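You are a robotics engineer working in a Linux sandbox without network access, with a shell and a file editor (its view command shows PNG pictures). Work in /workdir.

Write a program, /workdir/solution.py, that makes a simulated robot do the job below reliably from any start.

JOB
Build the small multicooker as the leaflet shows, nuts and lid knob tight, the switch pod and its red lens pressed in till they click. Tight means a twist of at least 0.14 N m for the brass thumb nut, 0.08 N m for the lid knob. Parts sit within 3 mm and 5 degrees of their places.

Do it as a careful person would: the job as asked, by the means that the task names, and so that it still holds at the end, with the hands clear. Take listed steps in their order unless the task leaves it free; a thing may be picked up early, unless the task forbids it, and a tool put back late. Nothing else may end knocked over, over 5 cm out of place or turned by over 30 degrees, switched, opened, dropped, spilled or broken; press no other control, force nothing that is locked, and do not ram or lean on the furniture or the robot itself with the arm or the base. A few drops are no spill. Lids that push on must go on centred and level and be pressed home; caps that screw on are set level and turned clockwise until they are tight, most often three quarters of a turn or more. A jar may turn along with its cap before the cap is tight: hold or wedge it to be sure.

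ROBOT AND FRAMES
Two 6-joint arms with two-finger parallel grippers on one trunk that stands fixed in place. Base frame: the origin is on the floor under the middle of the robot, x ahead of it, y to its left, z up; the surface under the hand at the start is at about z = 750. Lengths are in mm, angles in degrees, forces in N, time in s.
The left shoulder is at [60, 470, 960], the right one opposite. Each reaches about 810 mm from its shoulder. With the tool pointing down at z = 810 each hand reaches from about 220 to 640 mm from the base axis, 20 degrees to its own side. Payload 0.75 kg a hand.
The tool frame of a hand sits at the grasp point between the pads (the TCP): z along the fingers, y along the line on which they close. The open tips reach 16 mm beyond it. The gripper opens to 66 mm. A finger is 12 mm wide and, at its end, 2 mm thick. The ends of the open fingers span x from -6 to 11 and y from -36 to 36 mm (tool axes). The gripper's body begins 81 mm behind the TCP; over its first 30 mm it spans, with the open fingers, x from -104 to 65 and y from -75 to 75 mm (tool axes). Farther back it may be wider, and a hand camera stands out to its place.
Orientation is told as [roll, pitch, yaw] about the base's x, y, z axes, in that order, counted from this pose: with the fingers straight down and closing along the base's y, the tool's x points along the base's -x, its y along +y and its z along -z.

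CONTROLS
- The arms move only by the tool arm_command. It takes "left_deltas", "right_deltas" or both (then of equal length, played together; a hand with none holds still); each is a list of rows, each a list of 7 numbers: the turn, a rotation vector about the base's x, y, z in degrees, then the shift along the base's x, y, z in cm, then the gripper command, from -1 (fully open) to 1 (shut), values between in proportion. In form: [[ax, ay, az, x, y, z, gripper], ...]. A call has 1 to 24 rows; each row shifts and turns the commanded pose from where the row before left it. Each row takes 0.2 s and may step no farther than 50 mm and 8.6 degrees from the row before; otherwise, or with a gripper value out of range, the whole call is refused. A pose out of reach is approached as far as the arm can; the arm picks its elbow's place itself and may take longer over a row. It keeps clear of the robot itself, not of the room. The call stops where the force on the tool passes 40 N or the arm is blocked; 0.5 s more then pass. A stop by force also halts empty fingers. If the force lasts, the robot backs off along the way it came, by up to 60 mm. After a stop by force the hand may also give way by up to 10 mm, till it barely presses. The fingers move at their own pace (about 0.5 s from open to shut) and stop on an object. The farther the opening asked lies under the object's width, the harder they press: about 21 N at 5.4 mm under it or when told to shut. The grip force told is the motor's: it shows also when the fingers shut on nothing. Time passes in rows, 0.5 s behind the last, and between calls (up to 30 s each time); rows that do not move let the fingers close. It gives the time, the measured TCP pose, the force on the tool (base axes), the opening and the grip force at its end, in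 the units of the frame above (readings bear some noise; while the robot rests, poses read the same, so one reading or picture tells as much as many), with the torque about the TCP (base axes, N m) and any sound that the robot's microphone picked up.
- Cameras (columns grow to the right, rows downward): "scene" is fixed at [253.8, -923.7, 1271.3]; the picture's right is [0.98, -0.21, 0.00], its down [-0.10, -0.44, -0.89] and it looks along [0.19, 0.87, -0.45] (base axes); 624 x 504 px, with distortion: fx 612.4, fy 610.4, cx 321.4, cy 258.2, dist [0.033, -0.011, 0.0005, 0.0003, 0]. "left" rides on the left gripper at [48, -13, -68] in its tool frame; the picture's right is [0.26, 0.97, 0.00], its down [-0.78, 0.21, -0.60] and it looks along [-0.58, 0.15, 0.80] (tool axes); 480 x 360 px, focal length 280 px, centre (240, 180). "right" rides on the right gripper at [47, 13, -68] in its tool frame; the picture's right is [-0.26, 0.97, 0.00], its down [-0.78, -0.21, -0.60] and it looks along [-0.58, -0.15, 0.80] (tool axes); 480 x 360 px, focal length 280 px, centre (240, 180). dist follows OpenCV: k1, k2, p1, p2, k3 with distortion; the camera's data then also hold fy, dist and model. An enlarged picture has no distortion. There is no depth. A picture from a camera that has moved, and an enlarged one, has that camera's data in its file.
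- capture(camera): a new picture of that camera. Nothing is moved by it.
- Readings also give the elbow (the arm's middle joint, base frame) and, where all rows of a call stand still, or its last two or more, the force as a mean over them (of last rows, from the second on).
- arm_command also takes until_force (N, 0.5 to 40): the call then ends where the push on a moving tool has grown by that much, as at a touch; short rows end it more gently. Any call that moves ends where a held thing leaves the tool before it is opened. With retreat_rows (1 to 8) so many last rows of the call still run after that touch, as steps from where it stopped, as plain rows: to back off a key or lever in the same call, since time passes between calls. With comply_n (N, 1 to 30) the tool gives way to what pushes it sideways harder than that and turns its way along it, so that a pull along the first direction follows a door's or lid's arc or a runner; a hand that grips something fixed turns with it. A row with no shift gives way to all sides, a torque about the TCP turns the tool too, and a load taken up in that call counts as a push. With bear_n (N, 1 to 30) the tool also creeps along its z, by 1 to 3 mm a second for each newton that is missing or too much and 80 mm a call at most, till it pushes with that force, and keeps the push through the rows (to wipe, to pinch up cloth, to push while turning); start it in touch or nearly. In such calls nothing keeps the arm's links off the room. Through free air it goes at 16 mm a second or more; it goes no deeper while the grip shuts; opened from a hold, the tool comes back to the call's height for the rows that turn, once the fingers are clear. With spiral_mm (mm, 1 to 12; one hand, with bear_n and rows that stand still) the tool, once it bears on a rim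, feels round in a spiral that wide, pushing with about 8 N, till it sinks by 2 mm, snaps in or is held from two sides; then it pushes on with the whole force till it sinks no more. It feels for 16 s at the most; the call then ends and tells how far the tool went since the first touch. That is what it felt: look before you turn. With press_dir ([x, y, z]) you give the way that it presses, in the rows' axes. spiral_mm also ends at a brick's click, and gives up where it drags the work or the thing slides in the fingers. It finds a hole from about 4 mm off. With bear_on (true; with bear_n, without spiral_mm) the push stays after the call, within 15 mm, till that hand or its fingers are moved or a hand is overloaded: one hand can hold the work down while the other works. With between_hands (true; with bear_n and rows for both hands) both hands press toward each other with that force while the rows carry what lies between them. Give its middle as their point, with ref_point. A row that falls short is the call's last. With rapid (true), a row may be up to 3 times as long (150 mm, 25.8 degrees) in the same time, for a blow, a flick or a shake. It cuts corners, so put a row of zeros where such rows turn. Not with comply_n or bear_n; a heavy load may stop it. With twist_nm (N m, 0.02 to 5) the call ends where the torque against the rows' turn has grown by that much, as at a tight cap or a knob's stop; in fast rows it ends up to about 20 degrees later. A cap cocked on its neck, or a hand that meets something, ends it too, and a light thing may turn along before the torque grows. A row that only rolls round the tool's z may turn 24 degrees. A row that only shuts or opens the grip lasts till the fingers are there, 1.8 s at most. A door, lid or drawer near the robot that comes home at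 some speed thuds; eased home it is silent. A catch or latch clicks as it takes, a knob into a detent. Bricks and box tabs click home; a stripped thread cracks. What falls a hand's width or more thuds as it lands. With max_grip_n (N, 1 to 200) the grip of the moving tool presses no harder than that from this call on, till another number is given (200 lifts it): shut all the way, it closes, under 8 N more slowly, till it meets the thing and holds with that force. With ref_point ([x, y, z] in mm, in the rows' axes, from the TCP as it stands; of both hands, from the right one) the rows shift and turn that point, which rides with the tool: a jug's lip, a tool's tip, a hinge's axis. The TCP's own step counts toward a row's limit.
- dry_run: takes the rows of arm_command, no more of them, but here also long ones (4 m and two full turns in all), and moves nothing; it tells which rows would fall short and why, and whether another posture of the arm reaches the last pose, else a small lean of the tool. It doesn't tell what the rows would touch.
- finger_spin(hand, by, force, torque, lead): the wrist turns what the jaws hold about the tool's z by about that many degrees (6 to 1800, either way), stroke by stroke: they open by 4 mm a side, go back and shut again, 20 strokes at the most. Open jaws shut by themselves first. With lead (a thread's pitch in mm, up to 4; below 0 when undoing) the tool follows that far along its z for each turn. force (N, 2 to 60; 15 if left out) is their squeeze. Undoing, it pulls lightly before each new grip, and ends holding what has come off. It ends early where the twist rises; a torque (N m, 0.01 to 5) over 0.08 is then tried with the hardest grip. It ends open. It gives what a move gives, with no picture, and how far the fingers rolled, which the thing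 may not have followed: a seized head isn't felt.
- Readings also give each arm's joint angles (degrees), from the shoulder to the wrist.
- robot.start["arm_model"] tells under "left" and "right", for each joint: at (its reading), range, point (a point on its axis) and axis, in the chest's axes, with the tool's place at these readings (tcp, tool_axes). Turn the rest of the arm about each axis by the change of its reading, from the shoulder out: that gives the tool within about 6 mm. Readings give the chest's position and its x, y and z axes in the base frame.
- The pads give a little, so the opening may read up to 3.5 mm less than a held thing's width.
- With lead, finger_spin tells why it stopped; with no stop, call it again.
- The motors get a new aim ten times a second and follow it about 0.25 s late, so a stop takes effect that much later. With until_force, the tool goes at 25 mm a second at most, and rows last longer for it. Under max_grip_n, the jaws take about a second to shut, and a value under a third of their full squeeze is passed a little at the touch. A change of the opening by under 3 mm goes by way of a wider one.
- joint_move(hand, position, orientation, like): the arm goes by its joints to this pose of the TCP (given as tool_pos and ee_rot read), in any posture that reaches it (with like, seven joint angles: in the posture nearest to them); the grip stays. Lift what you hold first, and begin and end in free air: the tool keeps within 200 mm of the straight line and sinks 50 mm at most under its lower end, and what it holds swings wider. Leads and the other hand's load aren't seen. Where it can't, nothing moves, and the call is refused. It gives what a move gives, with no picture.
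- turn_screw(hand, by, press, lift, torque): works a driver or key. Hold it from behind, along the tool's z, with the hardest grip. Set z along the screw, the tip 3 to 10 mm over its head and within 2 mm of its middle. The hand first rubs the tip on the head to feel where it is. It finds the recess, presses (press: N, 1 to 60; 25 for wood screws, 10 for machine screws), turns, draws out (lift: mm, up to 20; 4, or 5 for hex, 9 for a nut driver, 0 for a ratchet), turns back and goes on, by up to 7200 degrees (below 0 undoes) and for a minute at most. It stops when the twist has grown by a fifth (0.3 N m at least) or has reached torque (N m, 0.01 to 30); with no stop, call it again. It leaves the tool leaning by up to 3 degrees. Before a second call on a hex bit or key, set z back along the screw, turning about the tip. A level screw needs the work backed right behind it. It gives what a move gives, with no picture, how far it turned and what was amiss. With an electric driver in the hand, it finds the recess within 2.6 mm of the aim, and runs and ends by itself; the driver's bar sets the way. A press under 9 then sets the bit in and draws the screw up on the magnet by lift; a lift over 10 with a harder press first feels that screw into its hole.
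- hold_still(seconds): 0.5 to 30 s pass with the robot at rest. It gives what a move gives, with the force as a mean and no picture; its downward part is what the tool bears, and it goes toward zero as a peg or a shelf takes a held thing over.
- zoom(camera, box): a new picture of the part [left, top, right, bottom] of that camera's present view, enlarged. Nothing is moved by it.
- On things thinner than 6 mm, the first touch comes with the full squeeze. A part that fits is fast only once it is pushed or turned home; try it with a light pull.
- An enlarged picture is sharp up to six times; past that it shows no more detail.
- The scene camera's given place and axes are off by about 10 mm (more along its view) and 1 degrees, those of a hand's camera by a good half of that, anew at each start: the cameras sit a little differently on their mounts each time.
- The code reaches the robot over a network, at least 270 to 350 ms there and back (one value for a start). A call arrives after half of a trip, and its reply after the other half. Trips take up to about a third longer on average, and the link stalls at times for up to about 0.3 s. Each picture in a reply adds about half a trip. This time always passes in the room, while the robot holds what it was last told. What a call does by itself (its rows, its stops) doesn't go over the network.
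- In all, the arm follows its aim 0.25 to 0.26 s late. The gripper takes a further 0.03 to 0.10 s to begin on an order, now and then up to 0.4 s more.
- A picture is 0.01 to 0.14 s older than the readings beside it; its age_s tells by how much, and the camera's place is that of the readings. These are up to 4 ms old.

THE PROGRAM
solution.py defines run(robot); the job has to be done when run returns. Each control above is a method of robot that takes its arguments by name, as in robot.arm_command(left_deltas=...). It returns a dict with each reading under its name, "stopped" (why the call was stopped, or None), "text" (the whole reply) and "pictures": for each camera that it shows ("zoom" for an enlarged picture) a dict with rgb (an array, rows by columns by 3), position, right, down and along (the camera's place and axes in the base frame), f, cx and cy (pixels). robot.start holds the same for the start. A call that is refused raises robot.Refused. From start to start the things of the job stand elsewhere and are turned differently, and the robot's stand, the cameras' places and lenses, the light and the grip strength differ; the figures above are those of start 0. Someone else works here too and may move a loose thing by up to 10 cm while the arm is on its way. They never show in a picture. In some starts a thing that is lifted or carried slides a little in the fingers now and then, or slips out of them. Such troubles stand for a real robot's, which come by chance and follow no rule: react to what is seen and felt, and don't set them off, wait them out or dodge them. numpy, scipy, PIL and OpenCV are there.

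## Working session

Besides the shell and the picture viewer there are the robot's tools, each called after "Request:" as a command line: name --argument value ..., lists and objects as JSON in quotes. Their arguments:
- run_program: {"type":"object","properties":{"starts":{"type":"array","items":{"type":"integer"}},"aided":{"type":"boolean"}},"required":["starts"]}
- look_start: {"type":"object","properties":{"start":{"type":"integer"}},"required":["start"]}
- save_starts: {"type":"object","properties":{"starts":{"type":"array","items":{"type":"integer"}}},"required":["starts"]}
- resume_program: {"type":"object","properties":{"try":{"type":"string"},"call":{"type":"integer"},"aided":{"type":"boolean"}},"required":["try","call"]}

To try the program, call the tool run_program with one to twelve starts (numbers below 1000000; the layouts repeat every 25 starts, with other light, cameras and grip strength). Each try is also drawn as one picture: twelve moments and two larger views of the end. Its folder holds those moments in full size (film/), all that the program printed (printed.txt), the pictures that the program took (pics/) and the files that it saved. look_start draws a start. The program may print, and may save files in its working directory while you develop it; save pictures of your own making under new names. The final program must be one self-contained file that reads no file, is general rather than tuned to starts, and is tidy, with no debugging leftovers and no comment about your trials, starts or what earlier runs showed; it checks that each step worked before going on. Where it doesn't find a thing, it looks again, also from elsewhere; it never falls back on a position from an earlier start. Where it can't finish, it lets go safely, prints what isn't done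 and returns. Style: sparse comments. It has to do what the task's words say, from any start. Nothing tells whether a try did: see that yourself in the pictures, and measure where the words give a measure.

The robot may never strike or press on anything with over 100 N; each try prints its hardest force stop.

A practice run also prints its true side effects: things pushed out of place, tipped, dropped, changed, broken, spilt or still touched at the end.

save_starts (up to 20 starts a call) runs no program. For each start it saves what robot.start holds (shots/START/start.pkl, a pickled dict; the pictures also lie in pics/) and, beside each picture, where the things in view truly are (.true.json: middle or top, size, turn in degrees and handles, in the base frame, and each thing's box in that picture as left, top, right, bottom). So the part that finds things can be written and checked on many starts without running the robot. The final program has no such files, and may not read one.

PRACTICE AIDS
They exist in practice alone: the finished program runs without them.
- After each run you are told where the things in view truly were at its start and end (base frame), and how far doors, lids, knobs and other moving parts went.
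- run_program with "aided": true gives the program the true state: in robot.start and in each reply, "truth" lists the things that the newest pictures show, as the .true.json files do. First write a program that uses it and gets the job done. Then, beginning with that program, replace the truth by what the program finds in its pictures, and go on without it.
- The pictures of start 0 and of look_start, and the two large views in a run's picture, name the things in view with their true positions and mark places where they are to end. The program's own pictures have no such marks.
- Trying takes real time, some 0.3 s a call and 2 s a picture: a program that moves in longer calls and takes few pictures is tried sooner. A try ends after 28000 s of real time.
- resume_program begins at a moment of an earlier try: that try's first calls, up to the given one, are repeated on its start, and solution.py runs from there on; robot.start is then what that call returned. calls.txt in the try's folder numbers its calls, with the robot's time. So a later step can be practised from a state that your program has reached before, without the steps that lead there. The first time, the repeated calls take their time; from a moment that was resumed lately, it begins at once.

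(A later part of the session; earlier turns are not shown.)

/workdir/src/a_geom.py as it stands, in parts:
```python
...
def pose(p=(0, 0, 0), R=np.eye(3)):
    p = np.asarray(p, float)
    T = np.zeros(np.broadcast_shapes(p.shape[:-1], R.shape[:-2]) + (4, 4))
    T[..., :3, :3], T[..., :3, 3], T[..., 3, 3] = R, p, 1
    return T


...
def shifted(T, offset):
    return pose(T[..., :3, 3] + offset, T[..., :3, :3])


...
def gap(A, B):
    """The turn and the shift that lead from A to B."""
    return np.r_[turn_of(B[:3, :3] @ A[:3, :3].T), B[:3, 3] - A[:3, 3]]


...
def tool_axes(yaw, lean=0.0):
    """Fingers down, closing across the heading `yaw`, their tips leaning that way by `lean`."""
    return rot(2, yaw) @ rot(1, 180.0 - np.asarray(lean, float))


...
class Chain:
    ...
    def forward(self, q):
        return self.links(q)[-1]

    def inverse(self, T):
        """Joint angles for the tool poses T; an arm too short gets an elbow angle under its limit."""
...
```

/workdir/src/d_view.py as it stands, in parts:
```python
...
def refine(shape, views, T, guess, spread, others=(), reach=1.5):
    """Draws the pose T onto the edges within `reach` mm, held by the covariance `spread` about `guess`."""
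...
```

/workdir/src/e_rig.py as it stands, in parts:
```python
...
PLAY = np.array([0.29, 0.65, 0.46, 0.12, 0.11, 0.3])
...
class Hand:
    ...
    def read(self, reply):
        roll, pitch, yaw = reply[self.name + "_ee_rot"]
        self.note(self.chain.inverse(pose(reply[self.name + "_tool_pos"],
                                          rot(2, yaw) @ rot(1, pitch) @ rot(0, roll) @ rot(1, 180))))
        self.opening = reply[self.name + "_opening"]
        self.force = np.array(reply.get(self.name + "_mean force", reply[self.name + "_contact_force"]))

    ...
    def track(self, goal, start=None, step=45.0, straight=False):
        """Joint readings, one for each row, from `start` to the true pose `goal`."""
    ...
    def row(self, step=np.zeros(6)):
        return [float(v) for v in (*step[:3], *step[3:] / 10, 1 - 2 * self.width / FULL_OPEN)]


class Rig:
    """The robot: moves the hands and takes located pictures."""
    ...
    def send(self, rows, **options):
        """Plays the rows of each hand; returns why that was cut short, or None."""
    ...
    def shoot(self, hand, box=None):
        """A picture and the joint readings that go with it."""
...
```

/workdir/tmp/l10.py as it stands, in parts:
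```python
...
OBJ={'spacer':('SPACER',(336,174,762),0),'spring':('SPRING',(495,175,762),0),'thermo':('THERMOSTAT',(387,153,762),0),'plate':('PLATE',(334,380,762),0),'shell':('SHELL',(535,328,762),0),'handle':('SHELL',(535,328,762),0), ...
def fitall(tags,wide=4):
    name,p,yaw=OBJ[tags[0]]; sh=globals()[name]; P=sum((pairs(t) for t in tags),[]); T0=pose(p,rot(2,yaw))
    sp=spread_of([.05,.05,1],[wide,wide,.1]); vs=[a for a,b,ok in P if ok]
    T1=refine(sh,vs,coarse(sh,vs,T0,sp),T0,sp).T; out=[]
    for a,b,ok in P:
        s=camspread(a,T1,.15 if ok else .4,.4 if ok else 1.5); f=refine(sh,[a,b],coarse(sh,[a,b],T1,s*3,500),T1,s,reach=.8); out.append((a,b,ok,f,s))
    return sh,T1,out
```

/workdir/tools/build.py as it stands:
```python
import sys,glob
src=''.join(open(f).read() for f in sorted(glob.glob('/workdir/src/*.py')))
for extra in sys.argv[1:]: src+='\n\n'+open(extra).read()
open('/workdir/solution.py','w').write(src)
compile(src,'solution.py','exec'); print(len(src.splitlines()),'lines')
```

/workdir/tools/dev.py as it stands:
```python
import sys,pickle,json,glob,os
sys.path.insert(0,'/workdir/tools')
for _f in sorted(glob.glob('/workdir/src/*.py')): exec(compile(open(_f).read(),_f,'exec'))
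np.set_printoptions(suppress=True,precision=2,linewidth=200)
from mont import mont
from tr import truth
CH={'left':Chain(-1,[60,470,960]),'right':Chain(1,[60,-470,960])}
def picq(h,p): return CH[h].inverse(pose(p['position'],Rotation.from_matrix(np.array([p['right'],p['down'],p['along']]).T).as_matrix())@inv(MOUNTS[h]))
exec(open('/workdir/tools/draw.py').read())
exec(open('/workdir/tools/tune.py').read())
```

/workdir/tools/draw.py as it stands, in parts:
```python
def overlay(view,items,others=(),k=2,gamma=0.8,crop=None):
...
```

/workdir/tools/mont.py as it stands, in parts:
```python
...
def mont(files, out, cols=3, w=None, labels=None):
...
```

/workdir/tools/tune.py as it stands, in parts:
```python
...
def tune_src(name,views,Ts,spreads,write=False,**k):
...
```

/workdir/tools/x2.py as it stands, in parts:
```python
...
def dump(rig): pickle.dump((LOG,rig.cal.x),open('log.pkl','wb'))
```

View /workdir/tmp/m1.png

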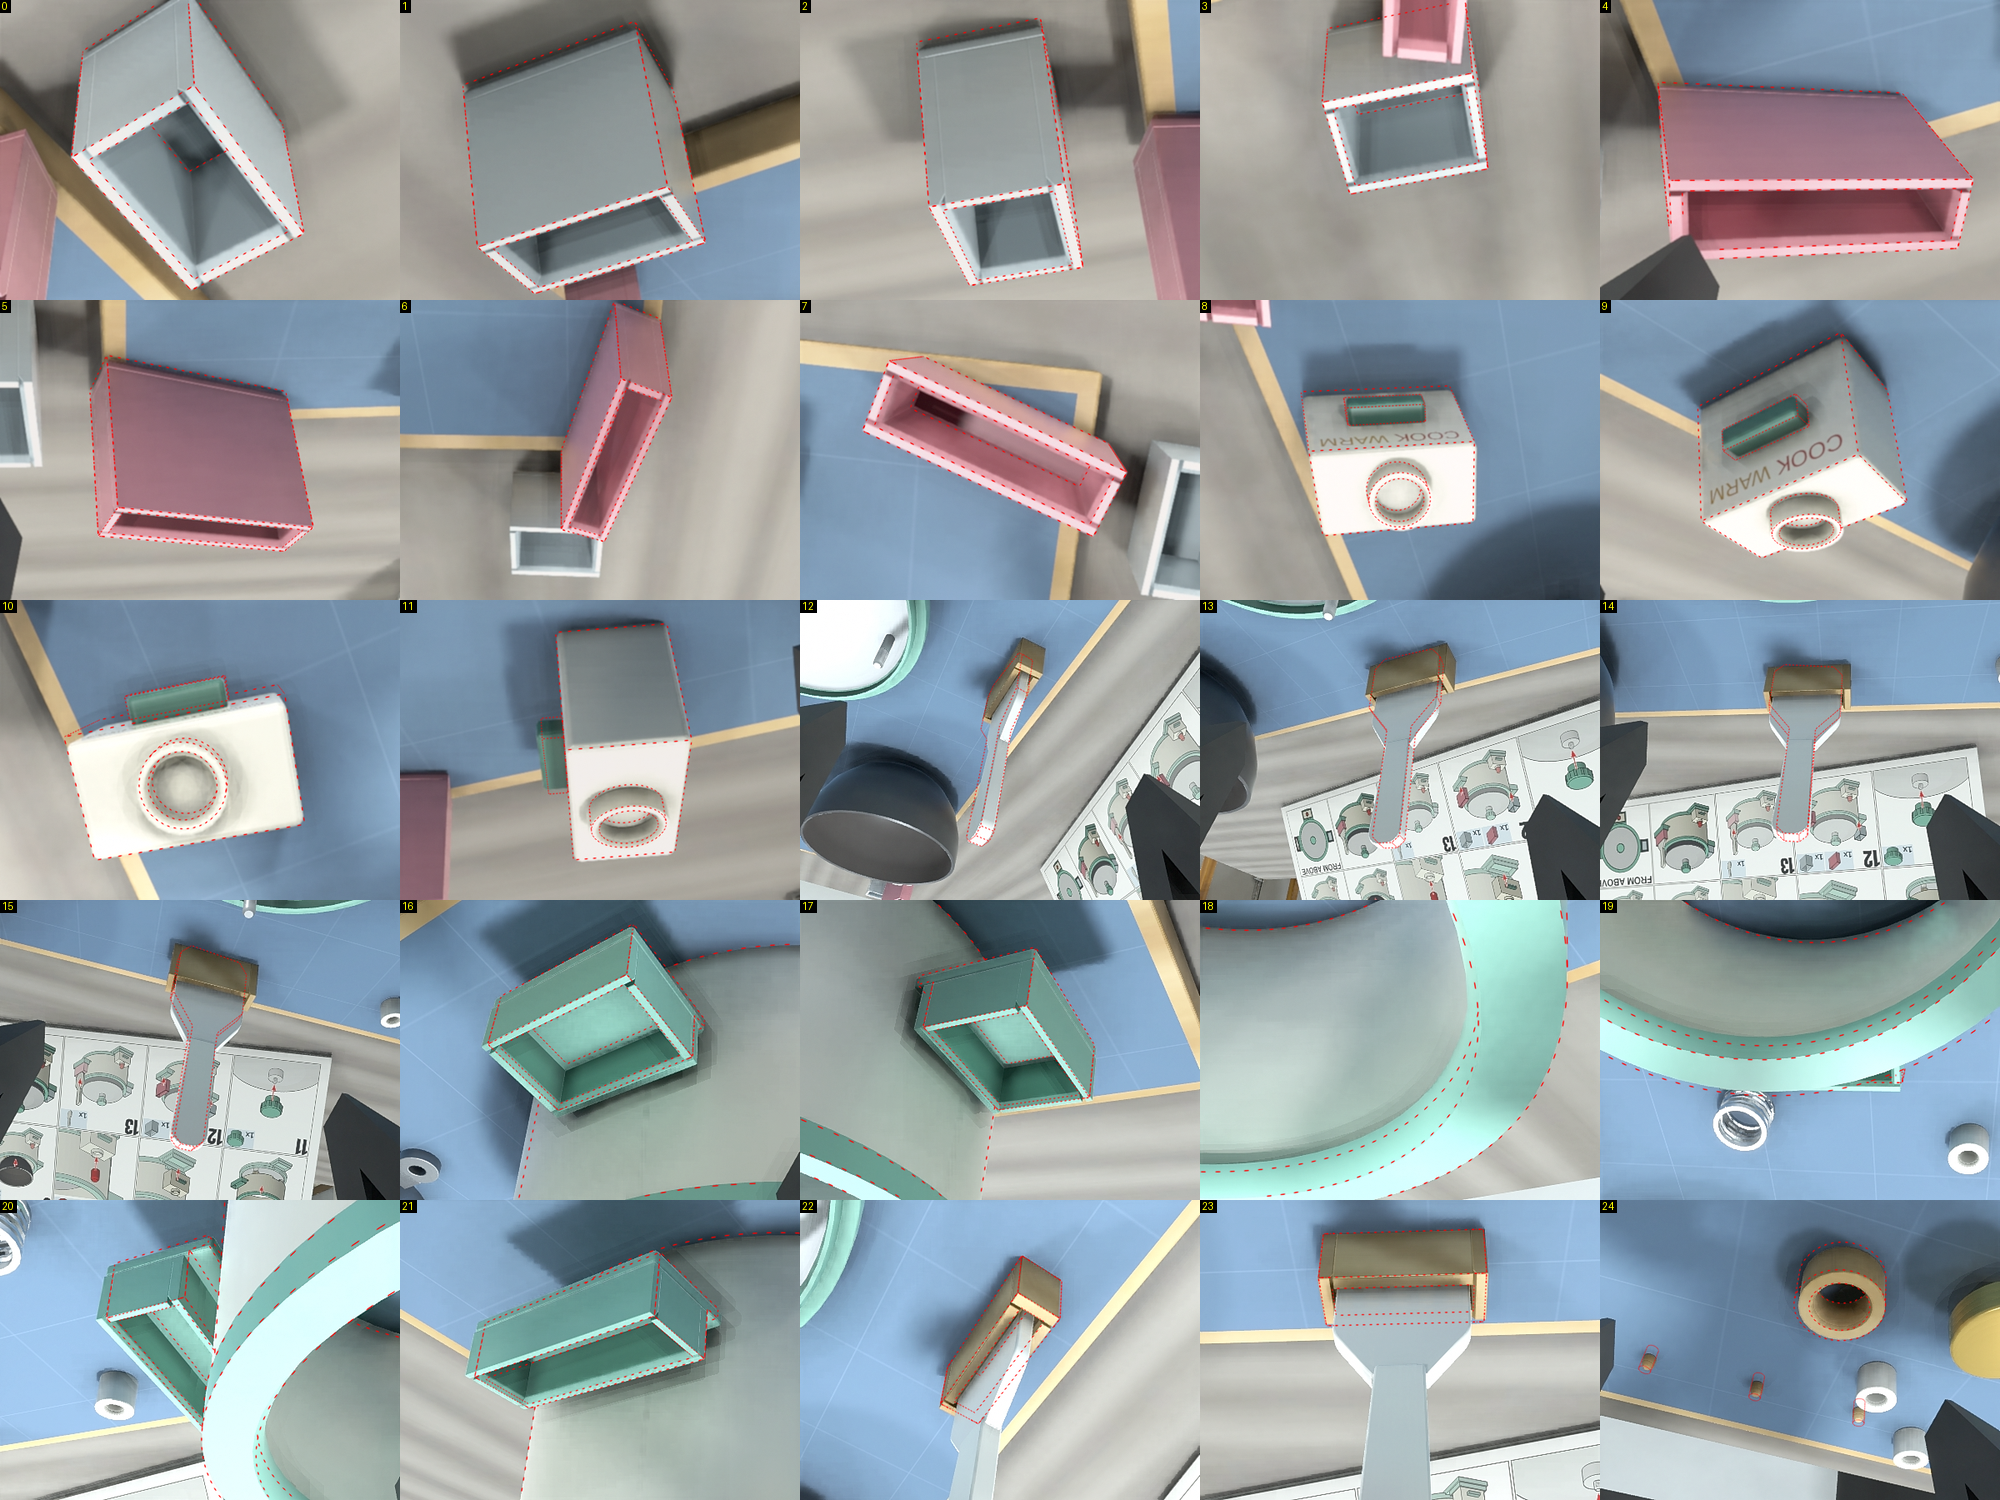

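```bash
cd /workdir
cat > tools/x4.py <<'E'
import pickle
def run(robot):
    rig=Rig(robot); L=rig.hands['left']; R=rig.hands['right']; rng=np.random.default_rng(0); D=[]
    CM={h:h.chain.forward(h.q) for h in (L,R)}
    def go(ways,tag):
        rows={}
        for h,way in ways.items():
            rows[h]=[]
            for q in way:
                G=h.chain.forward(q); rows[h].append(h.row(gap(CM[h],G))); CM[h]=G
        rig.send(rows); r=rig.reply
        for h in ways: D.append(dict(h=h.name,tag=tag,C=CM[h],n=len(rows[h]),t=r['time_s'],**{k:r[h.name+'_'+k] for k in ('tool_pos','ee_rot','joint angles','contact_force','wrist_torque')}))
    for k,(p,lean) in enumerate((((330,330,960),0),((480,180,940),0),((520,130,930),0),((600,130,950),35))):
        Ts={h:pose(np.array(p)*[1,-h.chain.side,1],tool_axes(30*h.chain.side,lean)) for h in (L,R)}
        go({h:h.track(Ts[h],h.chain.inverse(CM[h]),step=40) for h in Ts},('hop',k))
        q0={h:h.chain.inverse(Ts[h]) for h in Ts}
        for i in range(45):
            go({h:[q0[h]+PLAY*rng.uniform(-2.2,2.2,6)] for h in Ts},('rand',k))
            if i%15==7:
                for j in range(2): go({h:[h.chain.inverse(CM[h])] for h in Ts},('rest',k))
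                for h in Ts: rig.shoot(h); D.append(dict(h=h.name,tag=('pic',k),q=h.q))
        for dz,st in ((-25,12),(-6,3),(-3,3),(34,45),(-25,45),(-6,6),(-3,3)):
            for h in Ts: Ts[h]=shifted(Ts[h],[0,0,dz])
            go({h:h.track(Ts[h],h.chain.inverse(CM[h]),step=st,straight=True) for h in Ts},('line',k))
    pickle.dump(D,open('log.pkl','wb'))
E
python3 tools/build.py tools/x4.py
cat > tmp/a.py <<'E'
exec(open('/workdir/tmp/l10.py').read())
ims=[]; txt={}
for tags in [t.split('+') for t in sys.argv[2:]]:
    sh,T,out=fitall(tags); name=OBJ[tags[0]][0]
    if name=='SHELL': out=[o for i,o in enumerate(out) if i not in (6,7)]
    vs=[b for a,b,ok,f,s in out]; Ts=[f.T for a,b,ok,f,s in out]; S=[s for a,b,ok,f,s in out]
    print(name,T[:3,3],np.array([gap(T,t)[5] for t in Ts]))
    sh,Ts,t=tune_src(name,vs,Ts,S,wide=.6,its=7); txt[name]=t
    print('   dz',np.array([gap(T,t)[5] for t in Ts]),[round(float(refine(sh,[v],t,t,s,reach=.2).share),2) for v,t,s in zip(vs,Ts,S)])
    ims+=[overlay(v,[(sh,t)],k=1) for v,t in list(zip(vs,Ts))[::max(1,len(vs)//4)]][:4]; ims+=[ims[-1]*0]*(-len(ims)%4)
mont(ims,sys.argv[1],4,400); pickle.dump(txt,open(sys.argv[1]+'.pkl','wb'))
E
(python3 tmp/a.py tmp/m1.png spacer spring thermo nut knob pod > tmp/o1.txt 2>&1 &  python3 tmp/a.py tmp/m2.png plate pot lid+boss shell+handle base+sock > tmp/o2.txt 2>&1; wait); cat tmp/o1.txt tmp/o2.txt
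```

```text
915 lines
SPACER [339.45 174.01 762.  ] [0.69 5.79 6.75 1.08]
SPACER_ p3_5=3.04, p1_2=2.42, p7_6=7.90, p0_8=0.24
   dz [1.06 2.46 2.35 0.77] [0.76, 0.76, 0.81, 0.84]
SPRING [498.35 175.12 761.73] [1.83 1.37 0.91 1.7 ]
SPRING_ p9_4=9.45, p11_6=11.76
   dz [1.2  0.79 0.67 1.29] [0.83, 0.87, 0.76, 0.84]
THERMOSTAT [390.38 153.12 762.34] [-1.09 -0.65 -0.64 -0.78]
THERMOSTAT_ p12_0=13.15, p16_0=15.99, p23_0=23.95, p0_8=1.02, p23_5=23.22?, p8_0=8.16
   dz [-1.56 -1.35 -1.32 -1.27] [0.76, 0.79, 0.74, 0.79]
NUT [ 409.27 -257.76  761.89] [0.98 0.86 0.93 0.88]
NUT_ p4_0=4.00?, p8_8=8.80?, p9_7=8.89, p1_0=-0.28?, p17_0=18.05?, p3_1=3.26, p17_1=17.62?, p0_9=0.90?
   dz [0.99 0.8  1.03 0.62] [0.65, 0.76, 0.8, 0.82]
KNOB [ 293.3  -156.71  761.92] [-0.01 -0.21  0.03 -0.16]
KNOB_ p3_3=3.30?, p11_0=10.99, p12_0=12.97, p16_6=16.98, p23_5=22.91, p15_0=15.03
   dz [-0.08 -0.2  -0.24 -0.15] [0.61, 0.66, 0.58, 0.66]
POD [ 600.09 -299.89  761.79] [-1.33 -1.4   1.16 -3.31 -2.78]
POD_ p14_5=13.85, p24_6=24.96, p39_6=39.47, p7_4=8.24, p9_4=9.96, p20_0=20.91, p12_0=11.72, p18_0=18.15, p25_0=23.08
   dz [-1.65 -1.81  0.23 -2.15 -2.94] [0.65, 0.69, 0.63, 0.6, 0.69]
PLATE [338.6  380.07 762.44] [1.49 3.99 4.39 0.7 ]
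PLATE_ p18_0=19.35, p48_0=49.97, p1_0=1.09, p0_8=-0.44, p3_6=3.82, p9_2=9.20, p4_0=5.33, p7_0=7.74, p3_9=5.21
   dz [-0.71 -1.33 -0.44 -0.87] [0.69, 0.69, 0.77, 0.65]
POT [ 560.28 -159.96  761.54] [-0.16 -0.7  -0.86]
POT_ p38_0=38.00?, p52_0=51.79, p62_0=62.37, p68_0=67.44, p71_5=71.72, p69_0=68.72, p65_5=65.50?
   dz [-0.2  -0.66 -0.78] [0.6, 0.72, 0.77]
LID [ 340.8  -390.19  762.56] [ 7.26  6.01  5.76  5.69 -0.57  0.03  0.17]
LID_ p75_0=75.64, p2_0=0.20, p11_0=10.93, p18_0=18.00?, p11_1=11.10, p21_0=19.18, p32_0=31.18
   dz [8.02 6.01 6.15 6.62 0.81 0.53 0.54] [0.73, 0.8, 0.73, 0.77, 0.49, 0.55, 0.48]
SHELL [536.94 332.09 762.09] [ 1.35  1.39  1.18  4.63  0.48  0.41 -2.25 -0.36]
SHELL_ p80_0=80.17, p83_0=83.35, p81_0=80.04, p73_5=73.73, p84_5=84.09, p21_0=21.65, p86_0=86.36, p115_0=115.85, p30_0=31.32, p45_0=46.15, p2_0=1.94, p27_0=29.05, p31_0=31.27, p108_0=109.43, p86_1=88.35, p30_1=31.86, p45_1=46.35, p27_1=27.22
   dz [ 1.34  1.54  0.77  4.98  1.17  1.59 -1.24  1.47] [0.75, 0.72, 0.68, 0.67, 0.74, 0.76, 0.7, 0.59]
BASE [448.67  30.15 762.59] [ 0.42  0.27 -0.6   1.05 -0.29  1.89  0.66  0.27]
BASE_ p77_0=77.01, p3_0=3.33, p85_5=86.01, p18_0=19.02, p79_0=78.76, p25_0=25.05, p19_0=19.26, p15_3=15.54, p24_0=24.10, p13_6=13.33, p44_8=45.06, p1_8=1.94, p46_0=46.22, p126_0=125.65, p91_0=90.46, p28_5=28.58, p10_6=10.22, p21_5=20.18, p2_0=1.87, p127_5=128.24, p29_7=31.18, p3_5=3.84, p86_0=86.52, p79_1=78.98, p14_4=14.78, p24_5=22.00, p12_0=12.01, p27_0=26.08
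   dz [ 0.06  0.05 -0.93 -0.18  0.49  1.96  1.19  0.88] [0.73, 0.69, 0.68, 0.82, 0.75, 0.75, 0.74, 0.72]
```

Request:
run_program --starts '[2]'

```text
start 2: the program ran to its end; ended at 275 s after 260 calls; force stops 0; side effects: none; picture: runs/011_start2/film.png
truly, at the start (base frame, mm): ceramic spacer middle [358.0, 261.0, 769.0], turned -90.0 degrees; ceramic spacer middle [415.0, 278.0, 769.0], turned 120.0 degrees; ceramic spacer middle [304.0, 196.0, 769.0], turned 47.0 degrees; coil spring middle [475.0, 236.0, 770.0], turned 179.0 degrees; heating plate middle [298.0, 439.0, 769.0], turned -170.0 degrees; round thermostat middle [207.0, 250.0, 762.0], turned 100.0 degrees; cooker shell middle [517.0, 446.0, 806.0], turned -113.0 degrees; small black pot middle [536.0, -100.0, 800.0], turned 6.0 degrees; steel lid middle [305.0, -342.0, 782.0], turned 114.0 degrees; drip cup middle [619.0, -265.0, 768.0], turned 25.0 degrees; paddle holder middle [607.0, -322.0, 779.0], turned -116.0 degrees; rice paddle middle [543.0, 79.0, 829.0], turned -90.0 degrees; brass thumb nut middle [369.0, -98.0, 771.0], turned -170.0 degrees; switch pod middle [452.0, -244.0, 785.0], turned -112.0 degrees; pilot lens middle [398.0, -63.0, 772.0], turned 176.0 degrees; lid knob middle [498.0, -331.0, 774.0], turned 67.0 degrees
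truly, at the end (base frame, mm): ceramic spacer middle [358.0, 261.0, 769.0], turned -90.0 degrees; ceramic spacer middle [415.0, 278.0, 769.0], turned 120.0 degrees; ceramic spacer middle [304.0, 196.0, 769.0], turned 47.0 degrees; coil spring middle [475.0, 236.0, 770.0], turned 179.0 degrees; heating plate middle [298.0, 439.0, 769.0], turned -170.0 degrees; round thermostat middle [207.0, 250.0, 762.0], turned 100.0 degrees; cooker shell middle [517.0, 446.0, 806.0], turned -113.0 degrees; small black pot middle [536.0, -100.0, 800.0], turned 6.0 degrees; steel lid middle [305.0, -342.0, 782.0], turned 114.0 degrees; paddle holder middle [607.0, -322.0, 779.0], turned -116.0 degrees; rice paddle middle [543.0, 79.0, 829.0], turned -90.0 degrees; brass thumb nut middle [369.0, -98.0, 771.0], turned -170.0 degrees; switch pod middle [452.0, -244.0, 785.0], turned -112.0 degrees; pilot lens middle [398.0, -63.0, 772.0], turned 176.0 degrees; lid knob middle [498.0, -331.0, 774.0], turned 67.0 degrees; multicooker leaflet middle [775.0, 106.0, 883.0], turned -87.0 degrees
```

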